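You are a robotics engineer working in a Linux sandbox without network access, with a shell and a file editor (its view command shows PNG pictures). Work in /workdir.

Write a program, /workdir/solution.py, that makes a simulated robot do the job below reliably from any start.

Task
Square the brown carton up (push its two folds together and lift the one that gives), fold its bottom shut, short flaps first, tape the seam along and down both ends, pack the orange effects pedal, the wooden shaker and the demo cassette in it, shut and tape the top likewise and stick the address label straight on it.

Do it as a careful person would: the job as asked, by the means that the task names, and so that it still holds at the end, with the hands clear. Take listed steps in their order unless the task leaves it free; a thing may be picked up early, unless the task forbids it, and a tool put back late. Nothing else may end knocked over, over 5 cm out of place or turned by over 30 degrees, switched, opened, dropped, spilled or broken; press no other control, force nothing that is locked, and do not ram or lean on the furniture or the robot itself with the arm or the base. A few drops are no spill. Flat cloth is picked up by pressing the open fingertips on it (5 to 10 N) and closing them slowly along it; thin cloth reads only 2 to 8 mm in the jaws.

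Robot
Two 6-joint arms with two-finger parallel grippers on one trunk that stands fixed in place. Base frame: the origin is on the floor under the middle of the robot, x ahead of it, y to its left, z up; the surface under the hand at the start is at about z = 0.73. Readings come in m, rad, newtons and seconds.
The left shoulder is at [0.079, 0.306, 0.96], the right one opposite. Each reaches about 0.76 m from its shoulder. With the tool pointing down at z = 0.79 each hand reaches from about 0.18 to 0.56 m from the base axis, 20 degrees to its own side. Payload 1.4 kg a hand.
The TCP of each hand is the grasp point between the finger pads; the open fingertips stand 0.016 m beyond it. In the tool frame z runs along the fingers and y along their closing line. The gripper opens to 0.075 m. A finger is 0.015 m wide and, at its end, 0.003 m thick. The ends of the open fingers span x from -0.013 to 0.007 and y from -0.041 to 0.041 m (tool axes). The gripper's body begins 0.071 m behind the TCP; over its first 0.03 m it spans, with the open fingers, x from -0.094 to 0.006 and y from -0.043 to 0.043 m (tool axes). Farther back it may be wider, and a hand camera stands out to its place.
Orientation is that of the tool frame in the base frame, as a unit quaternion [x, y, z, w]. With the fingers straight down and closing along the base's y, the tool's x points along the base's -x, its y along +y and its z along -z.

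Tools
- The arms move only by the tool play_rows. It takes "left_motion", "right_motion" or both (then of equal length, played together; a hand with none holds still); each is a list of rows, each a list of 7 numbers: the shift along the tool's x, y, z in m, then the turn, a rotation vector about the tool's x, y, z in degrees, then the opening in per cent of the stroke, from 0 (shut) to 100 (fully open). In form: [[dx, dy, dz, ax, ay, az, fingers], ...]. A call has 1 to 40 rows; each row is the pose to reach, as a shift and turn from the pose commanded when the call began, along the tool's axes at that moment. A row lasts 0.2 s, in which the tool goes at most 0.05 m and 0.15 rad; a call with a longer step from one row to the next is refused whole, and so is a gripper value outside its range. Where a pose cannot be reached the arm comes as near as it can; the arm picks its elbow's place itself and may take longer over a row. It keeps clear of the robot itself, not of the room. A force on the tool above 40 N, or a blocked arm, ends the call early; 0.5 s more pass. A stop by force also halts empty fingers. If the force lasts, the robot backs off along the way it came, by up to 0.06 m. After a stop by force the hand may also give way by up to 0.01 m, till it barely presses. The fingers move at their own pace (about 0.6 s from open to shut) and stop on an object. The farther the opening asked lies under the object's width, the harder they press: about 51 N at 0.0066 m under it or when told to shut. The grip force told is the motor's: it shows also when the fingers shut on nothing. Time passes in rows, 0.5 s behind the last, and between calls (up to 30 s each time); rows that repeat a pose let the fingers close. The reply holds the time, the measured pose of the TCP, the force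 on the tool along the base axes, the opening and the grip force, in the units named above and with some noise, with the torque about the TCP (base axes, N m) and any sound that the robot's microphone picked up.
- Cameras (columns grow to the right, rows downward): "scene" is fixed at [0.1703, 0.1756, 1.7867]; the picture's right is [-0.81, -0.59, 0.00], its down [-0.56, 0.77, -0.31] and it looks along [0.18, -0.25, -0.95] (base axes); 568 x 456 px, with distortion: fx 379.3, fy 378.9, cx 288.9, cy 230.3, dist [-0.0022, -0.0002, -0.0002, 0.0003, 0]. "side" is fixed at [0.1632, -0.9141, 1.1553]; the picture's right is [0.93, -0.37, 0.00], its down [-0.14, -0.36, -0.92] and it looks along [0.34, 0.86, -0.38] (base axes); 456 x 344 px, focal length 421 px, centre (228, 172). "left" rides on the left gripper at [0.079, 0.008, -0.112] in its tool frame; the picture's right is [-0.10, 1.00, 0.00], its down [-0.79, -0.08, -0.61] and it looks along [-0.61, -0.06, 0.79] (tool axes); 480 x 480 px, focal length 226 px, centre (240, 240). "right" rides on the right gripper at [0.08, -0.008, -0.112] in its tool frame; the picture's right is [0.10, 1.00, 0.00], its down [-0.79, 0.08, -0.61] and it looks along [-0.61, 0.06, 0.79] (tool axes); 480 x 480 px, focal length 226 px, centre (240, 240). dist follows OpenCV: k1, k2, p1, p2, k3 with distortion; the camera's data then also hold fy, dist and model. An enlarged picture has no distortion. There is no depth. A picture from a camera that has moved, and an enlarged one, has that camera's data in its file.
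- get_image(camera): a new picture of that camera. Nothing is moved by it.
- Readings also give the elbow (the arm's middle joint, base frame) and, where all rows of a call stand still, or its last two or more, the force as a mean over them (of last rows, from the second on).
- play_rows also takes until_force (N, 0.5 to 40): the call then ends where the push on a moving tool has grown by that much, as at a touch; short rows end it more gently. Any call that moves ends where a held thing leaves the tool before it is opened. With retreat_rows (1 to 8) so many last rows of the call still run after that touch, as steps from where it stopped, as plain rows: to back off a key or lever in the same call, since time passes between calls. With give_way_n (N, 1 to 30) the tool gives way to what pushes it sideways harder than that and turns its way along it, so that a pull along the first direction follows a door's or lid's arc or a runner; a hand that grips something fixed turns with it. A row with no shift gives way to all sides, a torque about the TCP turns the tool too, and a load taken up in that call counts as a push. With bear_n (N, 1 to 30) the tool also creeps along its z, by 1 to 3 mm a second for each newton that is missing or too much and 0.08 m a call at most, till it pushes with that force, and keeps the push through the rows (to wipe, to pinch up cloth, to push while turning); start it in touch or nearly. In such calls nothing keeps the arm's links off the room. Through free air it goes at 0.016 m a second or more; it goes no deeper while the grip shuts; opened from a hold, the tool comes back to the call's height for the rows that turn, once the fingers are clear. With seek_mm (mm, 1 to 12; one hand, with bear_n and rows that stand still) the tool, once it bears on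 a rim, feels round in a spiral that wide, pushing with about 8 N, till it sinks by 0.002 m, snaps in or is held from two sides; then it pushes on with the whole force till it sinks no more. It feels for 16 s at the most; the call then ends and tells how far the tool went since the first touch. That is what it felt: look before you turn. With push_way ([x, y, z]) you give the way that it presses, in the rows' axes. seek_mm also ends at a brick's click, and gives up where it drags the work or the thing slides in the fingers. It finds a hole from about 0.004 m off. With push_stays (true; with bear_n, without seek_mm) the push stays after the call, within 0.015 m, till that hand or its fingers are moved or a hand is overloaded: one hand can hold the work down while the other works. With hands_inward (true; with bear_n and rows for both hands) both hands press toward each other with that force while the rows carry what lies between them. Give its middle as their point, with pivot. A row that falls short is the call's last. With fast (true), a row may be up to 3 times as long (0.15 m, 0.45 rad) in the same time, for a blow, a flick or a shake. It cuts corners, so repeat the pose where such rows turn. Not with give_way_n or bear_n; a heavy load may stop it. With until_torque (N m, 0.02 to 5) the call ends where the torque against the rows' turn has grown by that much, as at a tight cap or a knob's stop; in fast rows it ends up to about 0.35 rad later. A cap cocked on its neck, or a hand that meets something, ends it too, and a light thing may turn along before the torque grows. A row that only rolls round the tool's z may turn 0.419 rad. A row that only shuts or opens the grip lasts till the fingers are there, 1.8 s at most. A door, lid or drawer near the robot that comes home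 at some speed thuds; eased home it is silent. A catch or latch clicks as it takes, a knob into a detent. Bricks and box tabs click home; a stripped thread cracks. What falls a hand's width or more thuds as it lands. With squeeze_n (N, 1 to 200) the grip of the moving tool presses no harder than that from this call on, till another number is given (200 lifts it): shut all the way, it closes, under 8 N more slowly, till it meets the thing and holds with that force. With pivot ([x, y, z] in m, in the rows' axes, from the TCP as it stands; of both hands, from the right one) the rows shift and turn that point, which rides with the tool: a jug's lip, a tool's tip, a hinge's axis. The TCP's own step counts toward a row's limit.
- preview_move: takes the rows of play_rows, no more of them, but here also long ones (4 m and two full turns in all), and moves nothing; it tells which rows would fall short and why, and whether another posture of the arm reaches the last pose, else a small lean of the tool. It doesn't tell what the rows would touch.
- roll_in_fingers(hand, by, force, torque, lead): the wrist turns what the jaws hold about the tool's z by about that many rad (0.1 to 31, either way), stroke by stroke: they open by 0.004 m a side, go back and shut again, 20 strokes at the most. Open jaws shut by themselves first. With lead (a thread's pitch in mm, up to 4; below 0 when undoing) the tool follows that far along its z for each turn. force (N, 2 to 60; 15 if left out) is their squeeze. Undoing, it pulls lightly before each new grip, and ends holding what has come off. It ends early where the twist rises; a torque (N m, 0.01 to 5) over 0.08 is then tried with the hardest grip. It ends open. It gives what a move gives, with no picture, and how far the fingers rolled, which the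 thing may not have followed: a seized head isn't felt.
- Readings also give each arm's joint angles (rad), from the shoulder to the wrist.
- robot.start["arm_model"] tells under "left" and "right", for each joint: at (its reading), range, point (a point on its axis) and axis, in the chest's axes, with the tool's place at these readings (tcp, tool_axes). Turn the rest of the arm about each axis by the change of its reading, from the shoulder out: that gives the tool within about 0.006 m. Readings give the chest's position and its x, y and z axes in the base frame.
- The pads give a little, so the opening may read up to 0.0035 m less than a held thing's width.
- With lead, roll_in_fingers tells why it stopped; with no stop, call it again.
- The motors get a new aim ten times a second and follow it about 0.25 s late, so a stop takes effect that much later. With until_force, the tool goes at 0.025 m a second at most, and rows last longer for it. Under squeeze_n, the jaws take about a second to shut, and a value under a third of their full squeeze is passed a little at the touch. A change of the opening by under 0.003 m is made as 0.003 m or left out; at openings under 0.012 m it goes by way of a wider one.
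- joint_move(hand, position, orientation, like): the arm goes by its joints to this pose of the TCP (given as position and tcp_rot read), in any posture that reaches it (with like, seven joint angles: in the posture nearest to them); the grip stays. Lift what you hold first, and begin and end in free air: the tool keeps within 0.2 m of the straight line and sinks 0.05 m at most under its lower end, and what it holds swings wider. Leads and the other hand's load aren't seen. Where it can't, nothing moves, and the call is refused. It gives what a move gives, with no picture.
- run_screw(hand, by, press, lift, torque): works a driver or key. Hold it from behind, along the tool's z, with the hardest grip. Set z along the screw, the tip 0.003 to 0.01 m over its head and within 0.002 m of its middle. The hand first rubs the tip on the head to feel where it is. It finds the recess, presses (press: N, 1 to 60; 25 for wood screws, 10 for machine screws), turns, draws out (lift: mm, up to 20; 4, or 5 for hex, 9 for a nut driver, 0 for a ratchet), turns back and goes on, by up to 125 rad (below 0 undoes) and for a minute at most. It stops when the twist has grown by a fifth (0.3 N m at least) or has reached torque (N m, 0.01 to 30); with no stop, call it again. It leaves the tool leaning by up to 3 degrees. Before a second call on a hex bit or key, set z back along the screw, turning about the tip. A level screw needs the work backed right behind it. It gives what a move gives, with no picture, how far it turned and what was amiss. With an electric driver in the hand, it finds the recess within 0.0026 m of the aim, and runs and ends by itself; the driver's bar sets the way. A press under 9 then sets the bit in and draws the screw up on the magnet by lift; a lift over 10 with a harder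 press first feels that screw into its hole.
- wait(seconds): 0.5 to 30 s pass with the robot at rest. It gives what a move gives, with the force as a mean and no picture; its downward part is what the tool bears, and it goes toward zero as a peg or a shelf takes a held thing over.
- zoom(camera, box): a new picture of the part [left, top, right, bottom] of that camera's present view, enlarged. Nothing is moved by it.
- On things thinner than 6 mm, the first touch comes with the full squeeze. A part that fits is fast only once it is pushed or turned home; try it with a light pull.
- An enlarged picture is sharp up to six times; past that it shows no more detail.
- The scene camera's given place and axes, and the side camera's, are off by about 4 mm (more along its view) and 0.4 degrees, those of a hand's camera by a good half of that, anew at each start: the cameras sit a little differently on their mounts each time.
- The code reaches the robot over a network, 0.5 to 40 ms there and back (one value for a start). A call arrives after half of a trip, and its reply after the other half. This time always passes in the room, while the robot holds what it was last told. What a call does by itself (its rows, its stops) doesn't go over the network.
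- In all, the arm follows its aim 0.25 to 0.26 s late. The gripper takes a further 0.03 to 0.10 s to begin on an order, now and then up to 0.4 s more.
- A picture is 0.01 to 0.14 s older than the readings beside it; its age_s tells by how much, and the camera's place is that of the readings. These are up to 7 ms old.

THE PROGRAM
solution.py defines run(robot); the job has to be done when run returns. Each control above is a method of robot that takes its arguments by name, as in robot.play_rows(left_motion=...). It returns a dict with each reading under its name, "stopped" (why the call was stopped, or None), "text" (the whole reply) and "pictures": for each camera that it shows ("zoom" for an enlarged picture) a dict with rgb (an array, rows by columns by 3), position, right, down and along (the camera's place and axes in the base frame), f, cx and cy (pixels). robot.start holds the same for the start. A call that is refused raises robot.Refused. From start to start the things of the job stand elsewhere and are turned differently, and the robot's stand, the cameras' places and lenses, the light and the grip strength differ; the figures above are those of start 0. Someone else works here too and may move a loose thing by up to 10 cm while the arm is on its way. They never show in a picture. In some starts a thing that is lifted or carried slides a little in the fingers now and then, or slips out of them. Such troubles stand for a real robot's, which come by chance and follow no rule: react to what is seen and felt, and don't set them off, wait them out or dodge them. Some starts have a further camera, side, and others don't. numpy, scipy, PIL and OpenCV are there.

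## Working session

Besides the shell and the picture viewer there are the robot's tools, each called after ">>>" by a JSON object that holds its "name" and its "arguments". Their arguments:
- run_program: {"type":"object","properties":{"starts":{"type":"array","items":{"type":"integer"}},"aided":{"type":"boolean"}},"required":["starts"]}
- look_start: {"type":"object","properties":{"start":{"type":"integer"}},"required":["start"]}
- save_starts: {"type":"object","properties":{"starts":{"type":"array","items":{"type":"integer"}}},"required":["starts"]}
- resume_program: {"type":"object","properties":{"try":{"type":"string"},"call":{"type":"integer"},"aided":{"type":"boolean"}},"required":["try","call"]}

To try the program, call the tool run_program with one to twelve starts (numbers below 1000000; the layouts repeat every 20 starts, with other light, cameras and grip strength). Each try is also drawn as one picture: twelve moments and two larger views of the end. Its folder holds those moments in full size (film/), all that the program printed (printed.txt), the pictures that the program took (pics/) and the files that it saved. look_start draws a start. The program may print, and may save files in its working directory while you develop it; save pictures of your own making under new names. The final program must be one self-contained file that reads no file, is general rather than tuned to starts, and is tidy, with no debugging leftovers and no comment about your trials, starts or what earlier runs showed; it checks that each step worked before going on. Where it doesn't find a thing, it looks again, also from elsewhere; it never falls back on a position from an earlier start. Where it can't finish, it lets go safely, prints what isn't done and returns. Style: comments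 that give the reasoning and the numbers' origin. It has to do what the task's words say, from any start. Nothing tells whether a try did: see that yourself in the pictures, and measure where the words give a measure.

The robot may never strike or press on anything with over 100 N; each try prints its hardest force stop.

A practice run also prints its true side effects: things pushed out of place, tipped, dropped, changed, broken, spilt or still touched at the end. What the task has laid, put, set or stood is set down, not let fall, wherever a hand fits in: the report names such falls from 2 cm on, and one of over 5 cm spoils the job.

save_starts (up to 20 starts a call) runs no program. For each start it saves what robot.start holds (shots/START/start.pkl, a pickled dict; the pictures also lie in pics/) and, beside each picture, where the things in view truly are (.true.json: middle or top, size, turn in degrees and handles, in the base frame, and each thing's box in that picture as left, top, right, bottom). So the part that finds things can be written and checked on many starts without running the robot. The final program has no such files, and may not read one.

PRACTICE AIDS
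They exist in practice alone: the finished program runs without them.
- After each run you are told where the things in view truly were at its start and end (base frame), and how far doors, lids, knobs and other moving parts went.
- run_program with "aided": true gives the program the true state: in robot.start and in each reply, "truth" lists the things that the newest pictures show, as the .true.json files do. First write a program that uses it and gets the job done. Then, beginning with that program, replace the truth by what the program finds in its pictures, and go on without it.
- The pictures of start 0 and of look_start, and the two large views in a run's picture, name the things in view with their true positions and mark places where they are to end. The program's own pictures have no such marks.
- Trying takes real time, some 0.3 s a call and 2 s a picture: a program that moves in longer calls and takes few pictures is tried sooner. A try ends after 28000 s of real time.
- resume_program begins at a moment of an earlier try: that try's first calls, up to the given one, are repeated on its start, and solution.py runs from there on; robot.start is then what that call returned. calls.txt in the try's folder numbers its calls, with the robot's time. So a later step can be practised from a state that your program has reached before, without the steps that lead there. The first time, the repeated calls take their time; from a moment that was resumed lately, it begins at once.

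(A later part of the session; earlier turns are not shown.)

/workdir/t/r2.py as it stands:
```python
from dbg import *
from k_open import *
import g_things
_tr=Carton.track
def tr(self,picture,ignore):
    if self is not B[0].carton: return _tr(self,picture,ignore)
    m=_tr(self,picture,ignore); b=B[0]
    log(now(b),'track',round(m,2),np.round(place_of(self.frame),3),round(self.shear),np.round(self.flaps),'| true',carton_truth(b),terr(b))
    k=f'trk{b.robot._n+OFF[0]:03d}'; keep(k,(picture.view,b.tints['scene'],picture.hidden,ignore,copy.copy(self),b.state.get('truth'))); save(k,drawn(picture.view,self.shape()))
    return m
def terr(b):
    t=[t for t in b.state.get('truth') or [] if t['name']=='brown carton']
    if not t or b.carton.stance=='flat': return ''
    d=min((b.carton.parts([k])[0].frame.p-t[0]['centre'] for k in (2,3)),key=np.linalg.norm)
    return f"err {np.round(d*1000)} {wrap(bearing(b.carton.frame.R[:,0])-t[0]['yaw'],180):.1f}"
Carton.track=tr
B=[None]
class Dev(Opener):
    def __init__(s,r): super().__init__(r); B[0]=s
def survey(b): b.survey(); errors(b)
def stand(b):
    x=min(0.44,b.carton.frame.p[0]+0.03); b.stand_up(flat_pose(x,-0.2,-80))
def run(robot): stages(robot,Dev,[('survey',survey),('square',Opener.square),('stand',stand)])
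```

```bash
cd /workdir; grep -h "blocked" runs/095_start0/log.txt | head -2; cut -c1-200 runs/095_start1/log.txt | sed -n '/MARK survey/,$p' | grep -v "^  " | head -50
```

```text
[284 t=609]   !! stopped in row 8 (left hand): the arm was blocked (hand on something outside); the commanded pose is now the m
MARK survey call 66 t=90 real 113
places [  0.44  -0.2  -58.  ] [1.3  0.58]
[67 t=90] track 0.97 [  0.367  -0.126 -84.817] 88 [0. 0. 0. 0.] | true th=2  [0.369, -0.127, 0.732] -85 0 
arrange 101 0.31 1.05 [1.0, 1.0, 1.0, 1.0, 1.0, 1.0]
spread 0.004 [ 0.7  0.3 -1. ] [ 1.   0.6 -1. ] 0.06 0.0 0
confirm carton 0.9 [ 2.3  2.9 -0.9]
landed left -0.0025 [-0.11   0.002  0.001]
landed right -0.0006 [0.265 0.003 0.003]
[78 t=117] push 4 0 [-0.105  0.004  0.004] [0.258 0.004 0.006]
[79 t=119] push 10 0 [-0.104  0.004  0.004] [0.256 0.003 0.006]
[80 t=150] push 13 0 [-0.103  0.004  0.005] [0.255 0.003 0.012]
[81 t=152] push 16 8 [-0.103  0.004  0.005] [0.251 0.002 0.023]
[82 t=154] push 16 15 [-0.103  0.004  0.005] [0.249 0.002 0.038]
[83 t=155] push 12.8 25 [-0.104  0.004  0.004] [0.242 0.004 0.064]
[84 t=157] push 9.6 40 [-0.105  0.003  0.002] [0.217 0.005 0.101]
[85 t=157] peek 40 th=42  [0.369, -0.126, 0.732] -85 0
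[86 t=160] push 6 60 [-0.106  0.003  0.002] [0.173 0.006 0.136]
[87 t=162] push 4.5 80 [-0.106  0.003  0.001] [0.125 0.004 0.15 ]
[88 t=164] push 4 92 [-0.106  0.003  0.001] [0.095 0.001 0.15 ]
[89 t=166] push 4 92 [-0.103  0.002  0.005] [ 0.095 -0.002  0.151]
[90 t=168] push 4 92 [-0.038  0.003  0.015] [ 0.153 -0.005  0.15 ]
[91 t=171] push 2.5 102 [-0.046  0.     0.002] [ 0.134 -0.002  0.141]
[92 t=171] peek 104 th=113  [0.37, -0.203, 0.736] -87 2
[93 t=172] push 7 106 [ 0.068 -0.003  0.136] [0.6 0.  3.1]
[96 t=180] push 7 115 [ 0.048 -0.005  0.126] [0.1 0.7 2.4]
[97 t=182] push 5 127 [ 0.023 -0.006  0.11 ] [ 1.5 -0.3  1.5]
[98 t=184] push 5 137 [0.003 0.005 0.108] [ 2.7 -0.9  8.6]
[99 t=184] peek over th=135  [0.371, -0.185, 0.732] -89 0
[100 t=186] push 1 120 [0.032 0.001 0.128] [-0.7 -0.2  0.3]
[101 t=189] push 0 105 [0.069 0.003 0.148] [-0.3 -0.6 -0.2]
[102 t=191] push 0 88 [0.112 0.004 0.152] [ 0.2 -0.4  0.1]
[104 t=194] track 0.98 [  0.37   -0.191 -88.268] 90 [0. 0. 0. 0.] | true th=89  [0.371, -0.189, 0.732] -88 0 err [-1. -2. -0.] -0.3
MARK square call 105 t=195 real 691
places [  0.44  -0.2  -58.  ] [1.3  0.58]
arrange 59 0.57 1.26 [1.0, 0.64, 0.85, 1.0, 0.9, 0.57]
stand [  0.44  -0.2  -58.  ] 1 0 0.0 34 14
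[111 t=232]   !! stopped in row 6 (right hand): the held thing left the tool; the commanded pose is now the measured one
[115 t=243] track 0.23 [  0.44  -0.2  -58.  ] 90 [0. 0. 0. 0.] | true th=83  [0.331, -0.276, 0.732] -65 0 err [ 44.  35. 124.] 7.0
[118 t=247] track 0.39 [  0.44  -0.2  -58.  ] 90 [0. 0. 0. 0.] | true th=83  [0.331, -0.276, 0.732] -65 0 err [ 44.  35. 124.] 7.0
[119 t=247] track 0.99 [  0.331  -0.276 -64.801] 84 [0. 0. 0. 0.] | true th=83  [0.331, -0.276, 0.732] -65 0 err [-0. -0. -0.] 0.2
places [  0.44  -0.2  -58.  ] [1.3  0.58]
arrange 1403 0.27 1.02 [1.0, 0.33, 1.0, 1.0, 0.56, 0.27]
stand [  0.38  -0.24 -66.  ] -1 20 0.0 34 14
[124 t=284]   !! stopped in row 4 (right hand): the held thing left the tool; the commanded pose is now the measured one
[128 t=295] track 0.31 [  0.38  -0.24 -66.  ] 84 [0. 0. 0. 0.] | true th=78  [0.32, -0.279, 0.732] -79 0 err [-13.  16. 125.] 13.0
[130 t=298] track 0.36 [  0.38  -0.24 -66.  ] 84 [0. 0. 0. 0.] | true th=78  [0.32, -0.279, 0.732] -79 0 err [-13.  16. 125.] 13.0
[131 t=298] track 0.98 [  0.319  -0.28  -79.278] 79 [0. 0. 0. 0.] | true th=78  [0.32, -0.279, 0.732] -79 0 err [-1. -1. -0.] -0.3
places [  0.44  -0.2  -58.  ] [1.3  0.58]
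arrange 755 -0.33 -1.3 [0.32, -0.33, 1.0, 1.0, 0.33, -0.26]
TROUBLE , line 11, in <lambda>
```

```bash
cd /workdir; cut -c1-200 runs/095_start6/log.txt | sed -n '/MARK survey/,$p' | grep -v "^  " | grep -v "push 4 0\|push 10 0\|^landed\|push 5 20\|push 0 0" | head -70
```

```text
MARK survey call 66 t=192 real 670
places [  0.4  -0.2 -62. ] [0.89 0.1 ]
[67 t=192] track 0.98 [   0.387   -0.151 -117.652] 88 [0. 0. 0. 0.] | true th=2  [0.387, -0.152, 0.732] -118 0 
arrange 93 0.19 0.78 [0.26, 1.0, 1.0, 0.19, 1.0, 1.0]
spread 0.004 [ 0.4  0.6 -1. ] [ 1.  -0.1 -1. ] 0.03 0.08 0
confirm carton 0.74 [-2.6  1.6 -0. ]
[75 t=230]   !! ["right hand out of reach, approached as far as the arm can: row 1 (row 1: the arm would meet the robot's body; short by 0.009 m and 0.0 rad)"]
[76 t=231]   !! ["right hand out of reach, approached as far as the arm can: row 1 (row 1: the arm would meet the robot's body; short by 0.009 m and 0.0 rad)"]
[77 t=232]   !! ["right hand out of reach, approached as far as the arm can: row 1 (row 1: the arm would meet the robot's body; short by 0.008 m and 0.0 rad)"]
[78 t=233]   !! ["right hand out of reach, approached as far as the arm can: row 1 (row 1: the arm would meet the robot's body; short by 0.011 m and 0.0 rad)"]
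[79 t=234]   !! ["right hand out of reach, approached as far as the arm can: row 1 (row 1: the arm would meet the robot's body; short by 0.008 m and 0.0 rad)"]
[80 t=235]   !! ["right hand out of reach, approached as far as the arm can: row 1 (row 1: the arm would meet the robot's body; short by 0.007 m and 0.0 rad)"]
[95 t=256] push 13 0 [-0.035 -0.024  0.011] [ 0.223 -0.007  0.133]
[96 t=257] push 16 8 [-0.022 -0.03   0.015] [ 0.214 -0.006  0.145]
[97 t=259] push 16 15 [-0.022 -0.03   0.015] [ 0.21  -0.005  0.161]
[98 t=261] push 12.8 25 [-0.034 -0.025  0.011] [ 0.209 -0.003  0.177]
[99 t=263] push 9.6 40 [-0.046 -0.018  0.009] [0.199 0.001 0.201]
[100 t=263] peek 40 th=2  [0.357, -0.195, 0.732] -113 0
[104 t=270] track 0.98 [   0.361   -0.192 -114.021] 88 [0. 0. 0. 0.] | true th=2  [0.36, -0.193, 0.732] -114 0 
arrange 21 0.52 1.22 [0.79, 1.0, 1.0, 0.58, 0.75, 1.0]
spread -0.022 [ 0.7  0.6 -1. ] [ 1.   0.3 -1. ] 0.03 0.0 0
resync right 0.063 0.01
confirm carton 0.57 [-71.6  29.6  18.1]
[109 t=286] track 0.98 [   0.36    -0.192 -113.87 ] 88 [0. 0. 0. 0.] | true th=2  [0.36, -0.193, 0.732] -114 0 
[110 t=286] track 0.98 [   0.36    -0.192 -113.926] 88 [0. 0. 0. 0.] | true th=2  [0.36, -0.193, 0.732] -114 0 
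arrange 21 0.52 1.22 [0.79, 1.0, 1.0, 0.59, 0.75, 1.0]
spread -0.022 [ 0.7  0.6 -1. ] [ 1.   0.3 -1. ] 0.03 0.0 0
[119 t=314]   !! ["right hand out of reach, approached as far as the arm can: row 3 (row 3: the arm would meet the robot's body; short by 0.004 m and 0.017 rad)"]
[120 t=315]   !! ["right hand out of reach, approached as far as the arm can: row 1 (row 1: the arm would meet the robot's body; short by 0.007 m and 0.035 rad)"]
[121 t=316]   !! ["right hand out of reach, approached as far as the arm can: row 1 (row 1: the arm would meet the robot's body; short by 0.006 m and 0.035 rad)"]
[121 t=316] push 17 0 [-0.104 -0.024  0.002] [ 0.261 -0.025  0.002]
[122 t=317]   !! ["right hand out of reach, approached as far as the arm can: row 1 (row 1: the arm would meet the robot's body; short by 0.005 m and 0.0 rad)"]
[122 t=317] push 20 8 [-0.103 -0.024  0.002] [ 0.262 -0.025  0.002]
[123 t=318]   !! ["right hand out of reach, approached as far as the arm can: row 1 (row 1: the arm would meet the robot's body; short by 0.007 m and 0.017 rad)"]
[123 t=318] push 20 15 [-0.103 -0.024  0.002] [ 0.262 -0.025  0.002]
[124 t=319]   !! ["right hand out of reach, approached as far as the arm can: row 1 (row 1: the arm would meet the robot's body; short by 0.003 m and 0.035 rad)"]
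[124 t=319] push 16.0 25 [-0.104 -0.023  0.003] [ 0.262 -0.025  0.002]
[125 t=320]   !! ["right hand out of reach, approached as far as the arm can: row 1 (row 1: the arm would meet the robot's body; short by 0.007 m and 0.052 rad)"]
[125 t=320] push 12.0 40 [-0.104 -0.023  0.002] [ 0.261 -0.025  0.002]
[126 t=320] peek 40 th=2  [0.36, -0.194, 0.732] -114 0
[130 t=327] track 0.98 [   0.36    -0.193 -114.082] 88 [0. 0. 0. 0.] | true th=2  [0.359, -0.194, 0.732] -114 0 
arrange 21 0.52 1.22 [0.83, 1.0, 1.0, 0.61, 0.73, 1.0]
spread -0.022 [ 0.7  0.6 -1. ] [ 1.   0.3 -1. ] 0.03 0.0 0
resync left 0.032 0.12
resync right 0.054 0.32
confirm carton 0.61 [-14.3   9.2  -2.6]
[135 t=345] track 0.98 [   0.36    -0.193 -114.032] 88 [0. 0. 0. 0.] | true th=2  [0.359, -0.194, 0.732] -114 0 
[136 t=345] track 0.98 [   0.36    -0.193 -114.019] 88 [0. 0. 0. 0.] | true th=2  [0.359, -0.194, 0.732] -114 0 
arrange 21 0.52 1.22 [0.82, 1.0, 1.0, 0.62, 0.74, 1.0]
spread -0.022 [ 0.7  0.6 -1. ] [ 1.   0.3 -1. ] 0.03 0.0 0
resync right 0.044 0.18
[148 t=382]   !! ["right hand out of reach, approached as far as the arm can: row 1 (row 1: the arm would meet the robot's body; short by 0.007 m and 0.035 rad)"]
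[148 t=382] push 21 0 [-0.083 -0.038  0.005] [ 0.278 -0.018  0.   ]
[149 t=383]   !! ["right hand out of reach, approached as far as the arm can: row 1 (row 1: the arm would meet the robot's body; short by 0.005 m and 0.017 rad)"]
[149 t=383] push 24 8 [-0.083 -0.038  0.005] [ 0.278 -0.018  0.   ]
[150 t=384]   !! ["right hand out of reach, approached as far as the arm can: row 1 (row 1: the arm would meet the robot's body; short by 0.005 m and 0.0 rad)"]
[150 t=384] push 24 15 [-0.083 -0.038  0.005] [ 0.278 -0.018  0.   ]
[151 t=385]   !! ["right hand out of reach, approached as far as the arm can: row 1 (row 1: the arm would meet the robot's body; short by 0.006 m and 0.052 rad)"]
[151 t=385] push 19.200000000000003 25 [-0.083 -0.038  0.005] [ 0.278 -0.018  0.   ]
[152 t=386]   !! ["right hand out of reach, approached as far as the arm can: row 1 (row 1: the arm would meet the robot's body; short by 0.005 m and 0.035 rad)"]
[152 t=386] push 14.399999999999999 40 [-0.084 -0.04   0.005] [ 0.278 -0.018  0.   ]
[153 t=386] peek 40 th=2  [0.344, -0.207, 0.732] -109 0
[155 t=392]   !! stopped in row 10 (right hand): the arm was blocked (hand on something outside); the commanded pose is now the
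[157 t=394] track 0.97 [   0.345   -0.206 -108.68 ] 88 [0. 0. 0. 0.] | true th=2  [0.344, -0.207, 0.732] -109 0 
arrange 69 0.45 1.16 [0.82, 1.0, 0.98, 1.0, 1.0, 1.0]
spread 0.004 [ 1.   0.3 -1. ] [ 1.   0.6 -1. ] 0.0 0.0 0
resync right 0.017 0.07
confirm carton 0.82 [ 2.1  0.2 -1.5]
[169 t=423]   !! ["right hand out of reach, approached as far as the arm can: row 3 (row 3: the arm would meet the robot's body; short by 0.007 m and 0.035 rad)"]
[170 t=424]   !! ["right hand out of reach, approached as far as the arm can: row 1 (row 1: the arm would meet the robot's body; short by 0.008 m and 0.035 rad)"]
```

```bash
cd /workdir; cut -c1-200 runs/095_start15/log.txt | sed -n '/MARK survey/,$p' | grep -v "^  " | grep -v " push \|^landed\|^places" | head -75
```

```text
MARK survey call 67 t=182 real 668
[68 t=182] track 0.99 [  0.399  -0.059 -85.101] 88 [0. 0. 0. 0.] | true th=2  [0.398, -0.054, 0.732] -85 0 
arrange 181 0.83 -0.14 [1.0, 1.0, 1.0, 1.0, 1.0, 1.0]
shift effects pedal right 2.57 [ 0.4626  0.1139 -2.9448] [ 0.58 -0.36 45.  ]
confirm effects pedal 0.84 [7.5 2.6 2.5]
[75 t=219] taken effects pedal right 0.0394 [ 0.5   0.15 -0.85]
shift tape gun right 4.13 [ 0.4391 -0.4696 10.8697] [  0.32  -0.5  -90.  ]
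confirm tape gun 0.86 [ 7.9 -5.4 -0.6]
[93 t=258] taken tape gun right 0.0218 [ 0.26  0.   -0.97]
spread 0.03 [ 1.   0.3 -1. ] [ 1.   0.3 -1. ] 0.09 0.0 0
confirm carton 0.79 [ 0.5  1.1 -0.3]
[121 t=307] peek 40 th=44  [0.4, -0.054, 0.732] -84 0
[128 t=321] peek 104 th=108  [0.404, -0.148, 0.732] -85 0
[135 t=333] peek over th=135  [0.405, -0.146, 0.732] -85 0
[140 t=343] track 1.0 [  0.406  -0.153 -84.747] 88 [0. 0. 0. 0.] | true th=87  [0.405, -0.146, 0.732] -85 0 err [ 1. -7. -0.] 0.3
MARK square call 141 t=346 real 212
arrange 188 0.67 1.33 [1.0, 1.0, 1.0, 1.0, 1.0, 0.67]
shift effects pedal right 4.48 [ 0.5744 -0.357  45.4114] [ 0.58 -0.36 45.  ]
confirm effects pedal 0.74 [ 6.3  0.8 -1.8]
[149 t=381] taken effects pedal right 0.0397 [ 0.5   0.   -0.87]
stand [  0.44  -0.18 -54.  ] 1 -20 0.0 45 14
[168 t=418] track 0.96 [  0.448  -0.164 -53.097] 79 [0. 0. 0. 0.] | true th=80  [0.379, -0.194, 0.856] -53 90 err [ 0. -3.  1.] -0.1
MARK stand call 169 t=420 real 93
arrange 6 1.0 1.6 [1.0, 1.0, 1.0, 1.0, 1.0]
shift effects pedal right 4.49 [ 0.5789 -0.3568 44.4828] [ 0.58 -0.36 45.  ]
confirm effects pedal 0.73 [5.3 1.1 1.1]
[177 t=437] taken effects pedal right 0.0394 [ 0.5  -0.   -0.87]
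[197 t=475] peek trued [-0.49  0.71 -0.5 ] [-5.2  0.7  1. ] [ 5.1 -0.2 -0.3] th=112  [0.377, -0.192, 0.857] -52 90
[201 t=485] track 0.97 [  0.433  -0.146 -52.701] 96 [0. 0. 0. 0.] | true th=95  [0.377, -0.192, 0.856] -53 90 err [ 1. -7.  0.] 0.3
arrange 19 0.66 1.33 [1.0, 0.75, 0.66, 0.67, 0.86, 0.76]
shift effects pedal right 4.48 [ 0.5766 -0.3561 44.5587] [ 0.58 -0.36 45.  ]
confirm effects pedal 0.72 [ 6.2 -0.2 -2.2]
[209 t=502] taken effects pedal right 0.0394 [ 0.5   0.   -0.87]
fold 1 right [-1.    10.    -0.025]
[234 t=539]  tuck 0.0326 w 36.2/35.9 [0. 0. 2.] 33.0 th=92 rbf=134 [0.372, -0.198, 0.856] -48 90
[237 t=544]   !! ['right hand out of reach, approached as far as the arm can: row 8 (row 8: joint 4 at its end (1 is at the shoulder); short by 0.017 m and 0.0 rad)']
resync right 0.015 0.01
[239 t=546] track 0.98 [  0.43   -0.158 -46.097] 91 [ 0. 74.  0.  0.] | true th=91 rbf=77 [0.376, -0.207, 0.856] -46 90 err [-0. -6.  1.] -0.1
arrange 39 -0.06 -0.22 [0.96, 0.74, 0.58, 0.41, 0.32, -0.06]
TROUBLE Traceback (most recent call last):
a_base.Failed: there is no room for the hands

[244 t=557] track 0.98 [  0.43   -0.158 -46.006] 91 [ 0. 74.  0.  0.] | true th=91 rbf=77 [0.376, -0.207, 0.856] -46 90 err [ 0. -6.  1.] -0.0
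arrange 39 -0.06 -0.22 [0.96, 0.74, 0.58, 0.4, 0.32, -0.06]
TROUBLE Traceback (most recent call last):
a_base.Failed: there is no room for the hands

[249 t=565] track 0.98 [  0.43   -0.158 -46.065] 91 [ 0. 74.  0.  0.] | true th=91 rbf=77 [0.376, -0.207, 0.856] -46 90 err [-0. -6.  0.] -0.1
arrange 39 -0.06 -0.22 [0.96, 0.74, 0.58, 0.4, 0.32, -0.06]
TROUBLE Traceback (most recent call last):
a_base.Failed: there is no room for the hands

ob.py", line 62, in attempt
a_base.Failed: there is no room for the hands

[250 t=565] peek failed th=91 rbf=77 [0.376, -0.207, 0.856] -46 90
```

```bash
cd /workdir; cat src/l_fold.py
```

```text
from k_open import *

# How far each flap is folded. A short one that springs back to under 82 degrees wedges the long ones, so the left one is
# tucked right in. The things in the carton leave the right one no room for that: it is held down instead.
FOLDS = (165, 133, 91, 91)
# The stages of a fold: the flap's angle, the tool's lean, how far from the hinge the fingertip is, and the push in N.
# The creases give at 0.27 and 0.39 N m, as measured with the arm; the pushes are a little above what that takes.
SHORT_FOLD = ((0, 55, 0.051, 5), (12, 55, 0.051, 10), (25, 55, 0.051, 9.5), (40, 55, 0.051, 7), (55, 55, 0.051, 5.5),
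              (72, 42, 0.048, 5.5), (87, 22, 0.048, 5.5), (100, 3, 0.048, 5.5))
LONG_FOLD = ((0, 55, 0.053, 7), (12, 55, 0.053, 13.5), (25, 55, 0.053, 11.5), (40, 52, 0.055, 8), (55, 45, 0.057, 7),
             (68, 28, 0.06, 8), (80, 12, 0.06, 7), (91, 0, 0.06, 9))


def sprung(angle):
    """Where a flap springs back to from this angle, as measured on pictures."""
    return np.clip(0.59 * (angle - 8), 0, 90)


def stretch(camera, forward):
    """A finger is a wedge of 42 degrees. Leaning along a flap's edge, it is crossed by that so many times farther back."""
    return np.maximum(cos(42) / cos(np.minimum(42 + camera * forward, 85)), 1 / cos(forward))


def ploughing(flap, side, camera, forward, along):
    """The stages (angle, tool, opening, downward push, where that acts) of folding a flap with one hand.

    A sideways push would slide the light carton away. So the hand comes from over the carton, and the slope of a finger
    ploughs the flap's edge inward with a force that points mostly down; later the fingertip presses on its face.
    A short flap has to go far past the level: there the other finger backs the wall, and the jaws squeeze the two.
    """
    upright = turn(flap.out, forward) @ aim(-UP, np.multiply.outer(camera, flap.along))
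    shift, wide, stages = np.multiply.outer(along, flap.along), 0.07 * (side < 2), []

    def add(angle, tip, lean, opening, push, at):
        tool = tipped(tip + shift + flap.normal(lean) * opening / 2, turn(flap.along, -lean) @ upright)
        stages.append((angle, tool, opening, push, at + shift))

    for angle, lean, radius, push in SHORT_FOLD if wide else LONG_FOLD:
        if angle < 60:
            # Farther back the finger thickens fast, which adds to its slope.
            back = np.minimum((FLAP - radius) * stretch(camera, forward), 0.035)
            thick, overlap = np.interp(back, (0.012, 0.024, 0.052), (0.005, 0.007, 0.02)), back / stretch(camera, forward)
            at, lean = flap.point(angle, FLAP, CARD / 2), lean - np.interp(thick, (0.007, 0.012), (0, 8))
            tip = at - overlap[..., None] * flap.direction(lean) + thick[..., None] * flap.normal(lean)
        else:
            tip = at = flap.point(angle, radius, 0.003)
        add(angle, tip, lean, wide, push, at)
    for angle in np.arange(117, FOLDS[side] + 1, 16):
        at = flap.point(angle, np.interp(angle, (100, 165), (0.048, 0.038)), CARD / 2)
        opening = (flap.hinge - at) @ flap.out + np.interp(angle, (100, 135), (0.022, 0.002))
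        add(angle, at, 0, opening, 1 + 6.3 * sin(angle), at)
    return stages


class Folder(Opener):
    """Folds the flaps of the standing carton."""

    def close(self):
        """Fold the four flaps in, the short ones first."""
        for side in (1, 0, 2, 3)[self.carton.folded:]:
            for _ in range(4):
                if side == 1 and self.carton.shear < 84.5 and not self.carton.sealed:
                    self.true_up()
                done = self.fold(side)
                self.track()
                if done and self.carton.flaps[side] > sprung(FOLDS[side]) - 9:
                    self.carton.folded += 1
                    break
            else:
                raise Failed("a flap does not fold")

    def plan_fold(self, side):
        """The hand that has the more room to fold a flap, its stages, and the room that these take."""
        carton = self.carton
        if side < 2:
            styles = grid((-1, 1), np.arange(-30, 31, 10), (-0.04, -0.025, -0.01, 0.01, 0.025, 0.04))
            others = carton.parts([k for k in range(4, 8) if k != 4 + side])
        else:
            styles = grid((-1, 1), np.arange(-60, 61, 10), np.arange(-0.08, 0.081 if side == 3 else -0.03, 0.02))
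            others = carton.parts([9 - side]) + [carton.body()]
        styles = np.array(styles)[:, stretch(*styles[:2]) < 2.1]
        stages, plans = ploughing(carton.flap(side), side, *styles), []
        for h in HANDS[:1] if side == 2 else HANDS:
            stations = [(h, stages[i][1], stages[i][2], others) for i in (0, 3, 4, 5, 7, -1)]
            liking = 0.25 * np.minimum(self.arm[h].strength(stages[1][1]) - stages[1][3] - 0.5, 0)
            liking -= 3 * np.abs(styles[2]) + 0.5 * stretch(*styles[:2])
            plans.append(((self.judge(stations)[0] + liking).max(), h, stations, liking))
        _, hand, stations, liking = max(plans)
        k = self.arrange(stations, liking)
        log("fold", side, hand, styles[:, k])  #D
        return hand, ploughing(carton.flap(side), side, *styles[:, k]), self.room_for(stations, k)

    def fold(self, side):
        """Fold one flap in, from wherever it stands. False if it doesn't come along."""
        carton, flap = self.carton, self.carton.flap(side)
        hand, stages, room = self.plan_fold(side)
        if side == 2:
            self.hold_short(Cloud("left arm", np.vstack([self.guard(hand, self.pressing(hand, tool, -push * UP))
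                                                         for _, tool, _, push, _ in stages])), room)
        else:
            self.make_way(hand, Pose.stack([stage[1] for stage in stages]))
        first = max(k for k, stage in enumerate(stages) if stage[0] <= carton.flaps[side])
        self.reach(hand, stages[first][1].moved(0.04 * UP + 0.01 * flap.out), stages[0][2])
        self.move({hand: stages[first][1]}, speed=0.08)
        reached = first
        while reached < len(stages) and self.plough(hand, flap, *stages[reached]):
            reached += 1
        done = reached == len(stages) and (side > 1 or self.tuck(hand, flap, FOLDS[side]))
        if done:
            for _, tool, self.grip[hand], _, _ in stages[-2:6:-1] if side < 2 else stages[6:4:-1]:
                self.move({hand: tool}, speed=0.06)
        rise = 0.1 * UP if side < 2 or not done else flap.point(45, 0.055, 0.03) - flap.point(68, 0.06)
        self.move({hand: [self.pose(hand), self.pose(hand).moved(rise)]}, speed=0.08)
        if side == 2:
            self.move({"right": self.cmd["right"].moved(0.09 * UP)}, speed=0.1)
        carton.flaps[side] = max(carton.flaps[side], sprung(stages[reached - (1 if done else 2)][0]) * (reached > 1))
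        carton.reshape()
        return done

    def plough(self, hand, flap, angle, tool, opening, push, at):
        """One stage of a fold. False if the flap doesn't come along, or the finger has slipped off it.

        The carton slides under a sideways push of 0.3 of its load. A hand that lags adds to that push, so it is
        made to catch up by a greater load.
        """
        self.grip[hand], slant = opening, np.interp(angle, (0, 12, 25, 55, 68, 90), (0.05, 0.19, 0.14, 0.11, 0.18, 0))
        for push in np.minimum(push + vec(0, 2, 4), self.arm[hand].strength(tool)):
            stopped = self.move({hand: self.arm[hand].pushing(tool, (-push * (UP + slant * flap.out), at))},
                                speed=0.08, spin=25, hold=1)
            behind, high = (self.pose(hand).p - tool.p) @ np.column_stack([flap.out, UP])
            log(now(self), f" push {angle} {push:.0f} {1000 * behind:.0f} {1000 * high:.0f} w {1000 * self.width(hand):.0f}/{1000 * opening:.0f}", np.round(self.force(hand) @ self.carton.frame.R), carton_truth(self))  #D
            if stopped and "blocked" in stopped:
                return False
            if not 0 < angle < 95 or high + min(behind, 0.01) < 0.005:
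                break
        return -0.03 < high < (0.011 if angle < 100 else 0.025)

    def tuck(self, hand, flap, angle):
        """Squeeze a short flap on to this angle. The pad's friction on the wall keeps the hand higher than was asked."""
        depth = (flap.hinge - self.tip(hand))[2]
        opening = depth * np.tan((180 - angle) * DEG) + 0.001
        for _ in range(2):
            self.move({hand: [opening]}, hold=2)
        log(now(self), f" tuck {depth:.4f} w {1000 * self.width(hand):.1f}/{1000 * opening:.1f}", np.round(self.force(hand) @ self.carton.frame.R), np.round(1000 * (flap.hinge - self.tip(hand))[2]), carton_truth(self))  #D
        return depth > 0.012 and self.width(hand) < opening + 0.003

    def hold_short(self, *keep_off):
        """Hold the right short flap down with the right hand, near the far wall, where the near flap doesn't come."""
        carton, flap = self.carton, self.carton.flap(1)
        flaps = [panel for angle in (0, 30, 60, 90) for panel in carton.parts([6], flaps=np.full(4, angle))] + carton.parts([7])
        poses = tipped(flap.point(93, 0.042, CARD / 2) + 0.038 * flap.along, orientations(40))
        k = self.arrange([("right", pose, 0.0, flaps + [carton.body()]) for pose in (poses, poses.moved(0.09 * UP))],
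                         np.minimum(clearance(self.guard("right", poses), keep_off) / 0.01, 2) - poses.R[:, 2, 2])
        self.make_way("right", poses[k])
        self.reach("right", poses[k].moved(0.09 * UP), 0.0)
        self.settle("right", poses[k].moved(0.025 * UP))
        self.move({"right": self.pressing("right", poses[k], -2 * UP)}, speed=0.05, hold=1)
        peek(self, f"short held {np.round(1000 * (self.pose('right').p - poses[k].p) @ carton.frame.R)} {poses[k].R[:, 2] @ carton.frame.R}")  #D

    def flap_grasps(self, side, along=0.0):
        """The tool, in the carton's frame, pinching a flap's edge in several ways; and the liking for each."""
        flap, angle = self.carton.flap(side, Pose()), self.carton.flaps[side]
        camera, forward = grid((-1, 1), np.arange(-60, 61, 15))
        axes = turn(flap.along, -angle) @ turn(flap.out, forward) @ aim(-UP, np.outer(camera, flap.along))
        return tipped(flap.point(angle, FLAP - 0.02) + along * flap.along, axes), -np.abs(forward) / 200

    def pinch(self, hand, pose):
        self.reach(hand, pose * Pose(-0.05 * UP), 0.024)
        self.settle(hand, pose)
        self.move({hand: [0.0]}, hold=3, squeeze_n=200)

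    def unpinch(self, hand):
        self.move({hand: [0.024] * 3 + [self.cmd[hand] * Pose(-0.05 * UP)]}, speed=0.08)

    def true_up(self):
        """Square the standing tube: moving it may have skewed it, and then the short flaps would catch on the long ones.

        The left hand holds the near wall by its flap, and the right one pushes the far wall along. From anywhere past
        the square the corners spring back to about 87 degrees.
        """
        carton = self.carton
        frame, u = carton.frame, carton.frame.R[:, 0]
        tools, liking = self.flap_grasps(2, -0.06)
        grasp, axes = frame * tools, frame.R @ orientations(60)
        corner = vec(LONG + CARD / 2, 0, carton.depth() + 0.02) - SHORT * heading(carton.shear)

        def pusher(style, angle, gap=0.0):
            return tipped(frame(corner + 0.125 * heading(angle)) + gap * u, axes[style])

        def stations(style):
            right_wall = carton.parts([1, 5])
            return [("right", pusher(style, carton.shear, gap), 0.0, right_wall) for gap in (0.03, 0)] + [("right", pusher(style, 105), 0.0, [])]

        style = self.styles_for(lambda _, i: stations(i), 1, -0.8 * axes[..., 2] @ u)
        k = self.arrange([("left", pose, 0.024, []) for pose in (grasp * Pose(-0.05 * UP), grasp)] + stations(style.repeat(len(liking))), liking)
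        self.reach("right", pusher(style[0], carton.shear, 0.03), 0.0)
        self.pinch("left", grasp[k])
        self.move({"right": [pusher(style[0], carton.shear), self.pressing("right", pusher(style[0], 105), -3 * u)],
                   "left": [grasp[k], self.pressing("left", grasp[k], 3 * u)]}, speed=0.05, hold=2)
        peek(self, f"trued {np.round(axes[style[0]][:, 2] @ frame.R, 2)} {np.round(self.force('left') @ frame.R, 1)} {np.round(self.force('right') @ frame.R, 1)}")  #D
        self.move({"right": [pusher(style[0], 85), pusher(style[0], carton.shear, 0.03)], "left": grasp[k]}, speed=0.05)
        self.unpinch("left")
        carton.frame = frame.moved(SHORT * (cos(87) - cos(carton.shear)) * u)
        carton.reshape(shear=87.0)
        self.track()

    def drag(self, goals, liking):
        """Pinch a long flap and slide the standing carton to one of these frames."""
        carton = self.carton
        (near, fancy), (far, _) = self.flap_grasps(2), self.flap_grasps(3)
        goal, style = grid(np.arange(len(goals.p)), np.arange(2 * len(fancy)))
        tools = Pose.stack([*near, *far])[style]
        start, end, back = carton.frame * tools, goals[goal] * tools, Pose(-0.05 * UP)
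        ways = [Pose.stack([carton.frame.toward(frame, share) for frame in goals]) for share in (0.25, 0.5, 0.75, 1)]
        swept = np.concatenate([placed(carton.blocks[0].balls(0.02), way) for way in ways[1::2]], 1)
        k = self.arrange([("right", pose, 0.024, []) for pose in (start * back, start, end, end * back)],
                         liking[goal] + np.tile(fancy, 2)[style], swept[goal])
        log("drag", place_of(carton.frame), place_of(goals[goal[k]]), style[k])  #D
        self.make_way("right", Pose.stack([start[k], end[k]]))
        self.pinch("right", start[k])
        self.move({"right": [way[goal[k]] * tools[k] for way in ways]}, speed=0.06, spin=20, hold=2)
        self.unpinch("right")
        carton.frame = goals[goal[k]]
        self.track()
```

```bash
cd /workdir; grep -h "out of reach" runs/09[0-5]*/log.txt | sed 's/.*(row [0-9]*: //; s/short by.*//' | sort | uniq -c | sort -rn | head; for d in runs/09[0-5]*; do n=$(grep -c "out of reach" $d/log.txt 2>/dev/null); [ "${n:-0}" -gt 0 ] && echo -n "$(basename $d):$n "; done; echo; cat t/r6.py | head -120
```

```text
     46 the arm would meet the robot's body; 
     17 the arm would meet the other arm; 
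      4 joint 4 at its end (1 is at the shoulder); 
090_start5:1 090_start7:11 092_start5:1 092_start7:6 093_start19:1 093_start4:1 093_start8:2 095_start15:1 095_start6:34 095_start9:9 
from r2 import *
from o_pack import *
class Dev(Packer):
    def __init__(s,r): super().__init__(r); B[0]=s
T1,T2=FIRST_TOP,SECOND_TOP
def square(b): b.reserve((T1,T2)); b.square(); errors(b)
def inside(b,tag):
    c=b.carton
    b.face('right',c.frame(0,-0.01,0.02),UP); p=b.look('right'); save('in_'+tag,p.view.rgb); keep('in_'+tag,(p,c.frame,b.state.get('truth')))
    log('inside',*[f"{t['name'][-6:]} {np.round(1000*c.frame.inv()(np.array(t['centre'])))} {round(wrap(t['yaw']-bearing(c.frame.R[:,0]),180))} {t['tilt']}" for t in b.state['truth'] if any(k in t['name'] for k in ('pedal','shaker','cassette'))])
def pk(name):
    def f(b): b.pack(b.things[name]); inside(b,name[:3]); b.track()
    return f
def turnover(b): b.turn_over(); b.reserve((T2,)); b.bring_to_work((T2,))
def close(T):
    def f(b): b.close(); b.bring_to_work((T,))
    return f
STEPS=[('survey',survey),('square',square),('stand',lambda b:b.stand((T1,T2))),('close1',close(T1)),('seal1',Dev.seal),('turn',turnover),
 ('pedal',pk('effects pedal')),('shaker',pk('shaker')),('cassette',pk('cassette')),('close2',close(T2)),('seal2',Dev.seal)]
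def run(robot): stages(robot,Dev,STEPS)
```

```bash
cd /workdir; cat src/p_label.py; cut -c1-200 runs/095_start9/log.txt | sed -n '/MARK seal2/,$p' | grep -v "^  " | head -24;  cut -c1-200 runs/095_start5/log.txt | sed -n '/MARK seal2/,$p' | grep -v "^  " | head -20
```

```text
from o_pack import *

LABEL = vec(0.057, 0.038, 0.075)  # half its length and width, and its height on the feeder
LABEL_BITE = 0.014  # of the 23 mm that stand out
LABEL_PLACE = vec(0, -0.03, 0)  # on the carton's top: on the near flap, as the sheet shows it, 10 mm from the edge


def label_hold(tip, lean, camera):
    """The tool, pointing along the label's x, with one finger over its end and one under it."""
    return by_tip(tip, xyz(sin(lean), 0, -cos(lean)), xyz(0, camera, 0))


class Labeller(Packer):
    """Sticks the label on."""

    def label(self):
        camera = self.take_label()
        self.track()
        frame = self.carton.frame * Pose(LABEL_PLACE + self.carton.top() * UP)
        self.lay_label(frame, camera)
        self.press_label(frame)
        self.track()
        if not self.labelled():
            raise Failed("the label is not straight on the carton")

    def take_label(self):
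        """Pinch the end that stands out of the feeder with the left hand and draw the label off; returns the camera's side."""
        label = self.things["label"]
        lean, camera = grid(np.arange(50, 81, 5), (-1, 1))
        for _ in range(4):
            poses, back = label.frame * label_hold(vec(LABEL_BITE - LABEL[0], 0, LABEL[2]), lean, camera), -label.frame.R[:, 0]
            shifts = (0.05 * back, 0 * UP, 0.03 * back + 0.08 * UP)
            k = self.arrange([("left", poses.moved(shift), 0.036, self.carton.solid()) for shift in shifts], lean / 100)
            log("label", lean[k], camera[k])  #D
            self.reach("left", poses[k].moved(shifts[0]), 0.036)
            self.settle("left", poses[k].moved(shifts[0]))
            if not self.confirm("left", label):
                continue
            self.settle("left", poses[k])
            self.move({"left": [0.0]}, hold=4, squeeze_n=200)
            self.move({"left": [poses[k].moved(0.01 * back + 0.03 * UP), poses[k].moved(shifts[2])]}, speed=0.04, hold=1)
            peek(self, "label up", label.middle() + 0.04 * UP, 0.1)  #D
            # Paper is too thin for the jaws to tell; the hand's camera sees it hang from them.
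            picture = self.look("left")
            save("label_hangs", picture.view.rgb); keep("label_hangs", (picture, self.pose("left"), camera[k]))  #D
            self.load["left"] = span((-0.038, 0.038), (-0.02, 0.02), (TIP, TIP + 0.1)).balls(0.02)
            return camera[k]
        raise Failed("the label could not be taken")

    def lay_label(self, frame, camera):
        """Touch down with the far end, which hangs at 45 degrees, and lay the label back from there."""
        free = 0.98 * (2 * LABEL[0] - LABEL_BITE)  # it bends a little

        def holding_at(slope, rise=0.0):
            # Leaning more than this, the gripper's body would meet the carton.
            return frame * label_hold(xyz(LABEL[0] - 0.005 - free * cos(slope), 0, free * sin(slope) + rise), 58, camera)

        self.travel("left", holding_at(45, 0.04), self.obstacles(), 0.15)
        self.settle("left", holding_at(45, 0.015))
        peek(self, "label over", frame.p, 0.12)  #D
        offset = self.cmd["left"].p - holding_at(45, 0.015).p
        self.move({"left": [holding_at(slope).moved(offset) for slope in (40, 30, 20, 10, 4)]}, speed=0.03, hold=1)
        self.load["left"] = np.zeros((0, 4))

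    def press_label(self, frame):
        """Pin the label with the right hand while the left one, whose finger the glue holds, draws out; then press it all over."""
        poses = tipped(frame(0.015, 0, 0), orientations(40))
        apart = clearance(self.guard("right", poses), [Cloud("left arm", self.guard("left", self.cmd["left"]))])
        stations = [("right", poses.moved(frame.R @ shift), 0.0, []) for shift in ((0, 0, 0.05), (0.035, 0, 0), (-0.065, 0, 0))]
        pose = poses[int((self.judge(stations)[0] + np.minimum(apart / 0.02, 2) - poses.R[:, 2, 2]).argmax())]
        self.reach("right", pose.moved(0.05 * UP), 0.0)
        self.move({"right": [pose, self.pressing("right", pose, -6 * UP)]}, speed=0.06, hold=2)
        peek(self, f"label pinned {self.force('right')}", frame.p, 0.12)  #D
        drawn = self.cmd["left"].moved(frame.R @ (-0.04, 0, 0.004))
        self.move({"left": [0.008] * 5 + [drawn, drawn.moved(frame.R @ (-0.03, 0, 0.05))]}, speed=0.04)
        self.lift_off("right")
        self.park("left", self.obstacles(), np.vstack(self.carton.shape()))
        # Rubbing would drag the light carton along, so it is dabbed.
        for x, y in zip(*grid(np.linspace(0.046, -0.046, 5), (-0.02, 0.02))):
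            spot = pose.moved(frame.R @ (x - 0.015, y, 0))
            self.move({"right": [spot.moved(0.012 * UP), spot, self.pressing("right", spot, -7 * UP)]}, speed=0.08, hold=2)
            self.move({"right": spot.moved(0.012 * UP)}, speed=0.1)
        self.lift_off("right")

    def labelled(self):
        """Whether the scene camera sees the label wholly on the carton's top, and within 5 degrees of square to it."""
        carton = self.carton
        sheet = Thing("label", ("white",), [span((-LABEL[0], LABEL[0]), (-LABEL[1], LABEL[1]), carton.top() + vec(0, 0.001)).corners()], [])
        place, match = sheet.fit([self.look("scene", np.vstack(carton.shape()))], place_of(carton.frame * Pose(LABEL_PLACE)))
        on_top = carton.frame.inv() * flat_pose(*place)
        log("labelled", round(match, 2), np.round(place_of(on_top) * (1000, 1000, 1), 1))  #D
        return match > 0.7 and abs(place_of(on_top)[2]) < 5 and (np.abs(on_top(sheet.hulls[0]))[:, :2] < vec(LONG, SHORT) + CARD).all()
MARK seal2 call 568 t=1150 real 194
arrange 13 0.46 1.17 [0.53, 0.46, 1.0]
label 80 1
[569 t=1157]   !! ["left hand out of reach, approached as far as the arm can: row 30 (row 30: the arm would meet the robot's body; short by 0.024 m and 0.122 rad)"]
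[572 t=1160]   !! ["left hand out of reach, approached as far as the arm can: row 1 (row 1: the arm would meet the robot's body; short by 0.012 m and 0.0 rad)"]
[573 t=1161]   !! ["left hand out of reach, approached as far as the arm can: row 1 (row 1: the arm would meet the robot's body; short by 0.012 m and 0.0 rad)"]
confirm label 0.69 [-1.5  1.8  0.7]
[580 t=1171] peek label up th=90 fbf=90 lbf=90 btf=90 ftf=90 ltf=96 rtf=90 [0.503, -0.158, 0.782] -55 90
resync left 0.046 0.13
[583 t=1175] track 0.98 [  0.442  -0.202 -55.041] 90 [90. 90. 90. 90.] | true th=90 btf=90 rtf=90 [0.503, -0.158, 0.782] -55 90 err [2. 0. 1.] -0.0
[588 t=1184] peek label over th=90 bbf=90 fbf=90 lbf=90 btf=90 ftf=90 ltf=96 rtf=90 [0.503, -0.158, 0.782] -55 90
[592 t=1196] peek label pinned [ 0.8 -0.8  6.7] th=90 bbf=90 lbf=90 rbf=90 btf=90 ftf=90 ltf=96 rtf=90 [0.503, -0.158, 0.782] -55 90
[618 t=1245] track 0.98 [  0.442  -0.202 -55.021] 90 [90. 90. 90. 90.] | true th=90 btf=90 ftf=90 ltf=96 rtf=90 [0.503, -0.158, 0.782] -55 90 err [1. 1. 1.] -0.0
labelled 0.0 [235.3 -39.6  49.2]
TROUBLE Traceback (most recent call last):
a_base.Failed: the label is not straight on the carton

[624 t=1255] track 0.98 [  0.442  -0.202 -55.056] 90 [90. 90. 90. 90.] | true th=90 btf=90 rtf=90 [0.503, -0.158, 0.782] -55 90 err [1. 0. 1.] -0.1
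arrange 13 0.46 1.17 [0.53, 0.46, 1.0]
label 80 1
[625 t=1261]   !! ["left hand out of reach, approached as far as the arm can: row 23 (row 23: the arm would meet the robot's body; short by 0.025 m and 0.052 rad)"]
[628 t=1264]   !! ["left hand out of reach, approached as far as the arm can: row 1 (row 1: the arm would meet the robot's body; short by 0.012 m and 0.0 rad)"]
[629 t=1265]   !! ["left hand out of reach, approached as far as the arm can: row 1 (row 1: the arm would meet the robot's body; short by 0.014 m and 0.0 rad)"]
confirm label 0.87 [-0.6  1.2  0.1]
MARK seal2 call 595 t=1244 real 188
arrange 11 0.47 1.17 [0.47, 0.47, 1.0]
label 75 1
confirm label 0.82 [ 1.1  3.6 -1.4]
[607 t=1264] peek label up th=89 lbf=90 btf=90 ftf=90 ltf=96 [0.487, -0.167, 0.782] -60 90
[609 t=1264] track 0.97 [  0.421  -0.207 -59.409] 89 [90. 90. 90. 90.] | true th=89 lbf=90 btf=90 ftf=90 ltf=96 [0.487, -0.167, 0.782] -60 90 err [ 1. -2.  1.] 0.6
[613 t=1273] peek label over th=89 bbf=90 fbf=90 lbf=90 btf=90 ftf=90 ltf=96 rtf=90 [0.487, -0.167, 0.782] -60 90
[617 t=1284] peek label pinned [ 0.4 -0.8  4.4] th=89 bbf=90 lbf=90 rbf=90 btf=90 ftf=90 ltf=96 rtf=90 [0.487, -0.167, 0.782] -59 90
[643 t=1333] track 0.72 [  0.421  -0.207 -59.409] 89 [90. 90. 90. 90.] | true th=89 btf=90 ftf=90 ltf=96 rtf=90 [0.487, -0.167, 0.782] -59 90 err [ 1. -2.  1.] -0.4
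[646 t=1338] track 0.72 [  0.421  -0.207 -59.409] 89 [90. 90. 90. 90.] | true th=89 btf=90 ftf=90 ltf=96 rtf=90 [0.487, -0.167, 0.782] -59 90 err [ 1. -2.  1.] -0.4
[647 t=1338] track 0.72 [  0.421  -0.207 -59.409] 89 [90. 90. 90. 90.] | true th=89 btf=90 ftf=90 ltf=96 rtf=90 [0.487, -0.167, 0.782] -59 90 err [ 1. -2.  1.] -0.4
TROUBLE Traceback (most recent call last):
a_base.Failed: the carton does not lie or stand as it should

[652 t=1348] track 0.72 [  0.421  -0.207 -59.409] 89 [90. 90. 90. 90.] | true th=89 btf=90 ftf=90 ltf=96 rtf=90 [0.487, -0.167, 0.782] -59 90 err [ 1. -2.  1.] -0.4
[653 t=1348] track 0.72 [  0.421  -0.207 -59.409] 89 [90. 90. 90. 90.] | true th=89 btf=90 ftf=90 ltf=96 rtf=90 [0.487, -0.167, 0.782] -59 90 err [ 1. -2.  1.] -0.4
[654 t=1348] track 0.72 [  0.421  -0.207 -59.409] 89 [90. 90. 90. 90.] | true th=89 btf=90 ftf=90 ltf=96 rtf=90 [0.487, -0.167, 0.782] -59 90 err [ 1. -2.  1.] -0.4
TROUBLE Traceback (most recent call last):
a_base.Failed: the carton does not lie or stand as it should
```

```bash
cd /workdir; ls t; cat t/q1.py | head -40; grep -l "GUARD\|core" t/*.py; cat t/r2.py | head -70
```

```text
a1.py
a2.py
a3.py
ckl.py
dbg.py
dry.py
e1.py
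e2.py
e3.py
ed.py
f1.py
f2.py
f3.py
f4.py
f5.py
fix.py
hold.py
map.py
off.py
offp.py
p1.py
p10.py
p11.py
p12.py
p13.py
p14.py
p15.py
p16.py
p2.py
p3.py
p4.py
p5.py
p6.py
p7.py
p8.py
p9.py
q1.py
q2.py
q3.py
q4.py
r1.py
r2.py
r3.py
r4.py
r5.py
r6.py
r7.py
r8.py
s1.py
s2.py
s3.py
s4.py
v1.py
v2.py
from dbg import *
from n_turn import *
def run(robot):
    b=Mover(robot); rng=np.random.default_rng(1); out=[]; t0=time.time(); shown=0
    def rows(h,poses):
        S=b.cmd[h].inv()*Pose.stack(poses); return np.column_stack([S.p,rotvec(S.R)/DEG,0*S.p[:,0]+(0 if h=='left' else 30)]).tolist()
    for k in range(20000):
        if len(out)>=420 or time.time()-t0>420: break
        F=flat_pose(rng.uniform(.36,.5),rng.uniform(-.34,-.06),rng.uniform(-90,-40)); top=rng.choice([.105,.179])
        if rng.random()<.75: R=gun_at(F,top,rng.uniform(0.0,.16),rng.uniform(-.07,.02),rng.uniform(20,85))*gun_grasp(True)
        else: R=F*tipped(vec(rng.uniform(-.05,.1),rng.uniform(-.07,.07),top),leaning(*np.array([rng.uniform(90,270),rng.uniform(0,60),rng.uniform(-180,180)])))
        L=F*tipped(vec(rng.uniform(-.12,.06),rng.uniform(-.07,.09),top+rng.uniform(-.08,.02)),leaning(*np.array([rng.uniform(-80,40),rng.uniform(10,75),rng.uniform(-120,120)])))
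        qR,mR=b.arm['right'].solve(R); qL,mL=b.arm['left'].solve(L)
        if min(mR,mL)<0.08: continue
        if clearance(placed(GUARD,R),b.core)<0.01: continue
        d=np.zeros(6); d[0]=0.7*b.arm['left'].mirror*rng.uniform(0.3,1); d[1]=-0.6*rng.random()
        Q=qL+np.linspace(1,-0.1,32)[:,None]*d
        if (Q<b.arm['left'].low+.05).any() or (Q>b.arm['left'].high-.05).any(): continue
        PL=b.arm['left'].chain(Q)[0]
        if clearance(placed(GUARD,PL),b.core).min()<0.01: continue
        car=hand_balls(0.02)
        g=least_gap(arm_balls(b.arm['left'],Q,car),arm_balls(b.arm['right'],qR,car)[None])
        if g[0]<0.09 or g[-1]>0.03: continue
        q0={h:b.joints(h) for h in HANDS}
        lead=[b.arm['left'].chain(q0['left']+s*(Q[0]-q0['left']))[0] for s in (.33,.66,1,1,1,1)]
        rl=[b.cmd['right']]*2+[b.arm['right'].chain(q0['right']+s*(qR-q0['right']))[0] for s in (.25,.5,.75,1)]
        try: r=robot.preview_move(left_motion=rows('left',lead+[PL[i] for i in range(32)]),right_motion=rows('right',rl+[R]*32))
        except robot.Refused as e: log('refused',str(e)[:200]); continue
        if shown<3: log(r['text'][:900]); shown+=1
        out.append((Q,qR,r['text']))
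    keep('prev',out); log(len(out),time.time()-t0)
t/dry.py
t/q1.py
from dbg import *
from k_open import *
import g_things
_tr=Carton.track
def tr(self,picture,ignore):
    if self is not B[0].carton: return _tr(self,picture,ignore)
    m=_tr(self,picture,ignore); b=B[0]
    log(now(b),'track',round(m,2),np.round(place_of(self.frame),3),round(self.shear),np.round(self.flaps),'| true',carton_truth(b),terr(b))
    k=f'trk{b.robot._n+OFF[0]:03d}'; keep(k,(picture.view,b.tints['scene'],picture.hidden,ignore,copy.copy(self),b.state.get('truth'))); save(k,drawn(picture.view,self.shape()))
    return m
def terr(b):
    t=[t for t in b.state.get('truth') or [] if t['name']=='brown carton']
    if not t or b.carton.stance=='flat': return ''
    d=min((b.carton.parts([k])[0].frame.p-t[0]['centre'] for k in (2,3)),key=np.linalg.norm)
    return f"err {np.round(d*1000)} {wrap(bearing(b.carton.frame.R[:,0])-t[0]['yaw'],180):.1f}"
Carton.track=tr
B=[None]
class Dev(Opener):
    def __init__(s,r): super().__init__(r); B[0]=s
def survey(b): b.survey(); errors(b)
def stand(b):
    x=min(0.44,b.carton.frame.p[0]+0.03); b.stand_up(flat_pose(x,-0.2,-80))
def run(robot): stages(robot,Dev,[('survey',survey),('square',Opener.square),('stand',stand)])
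```

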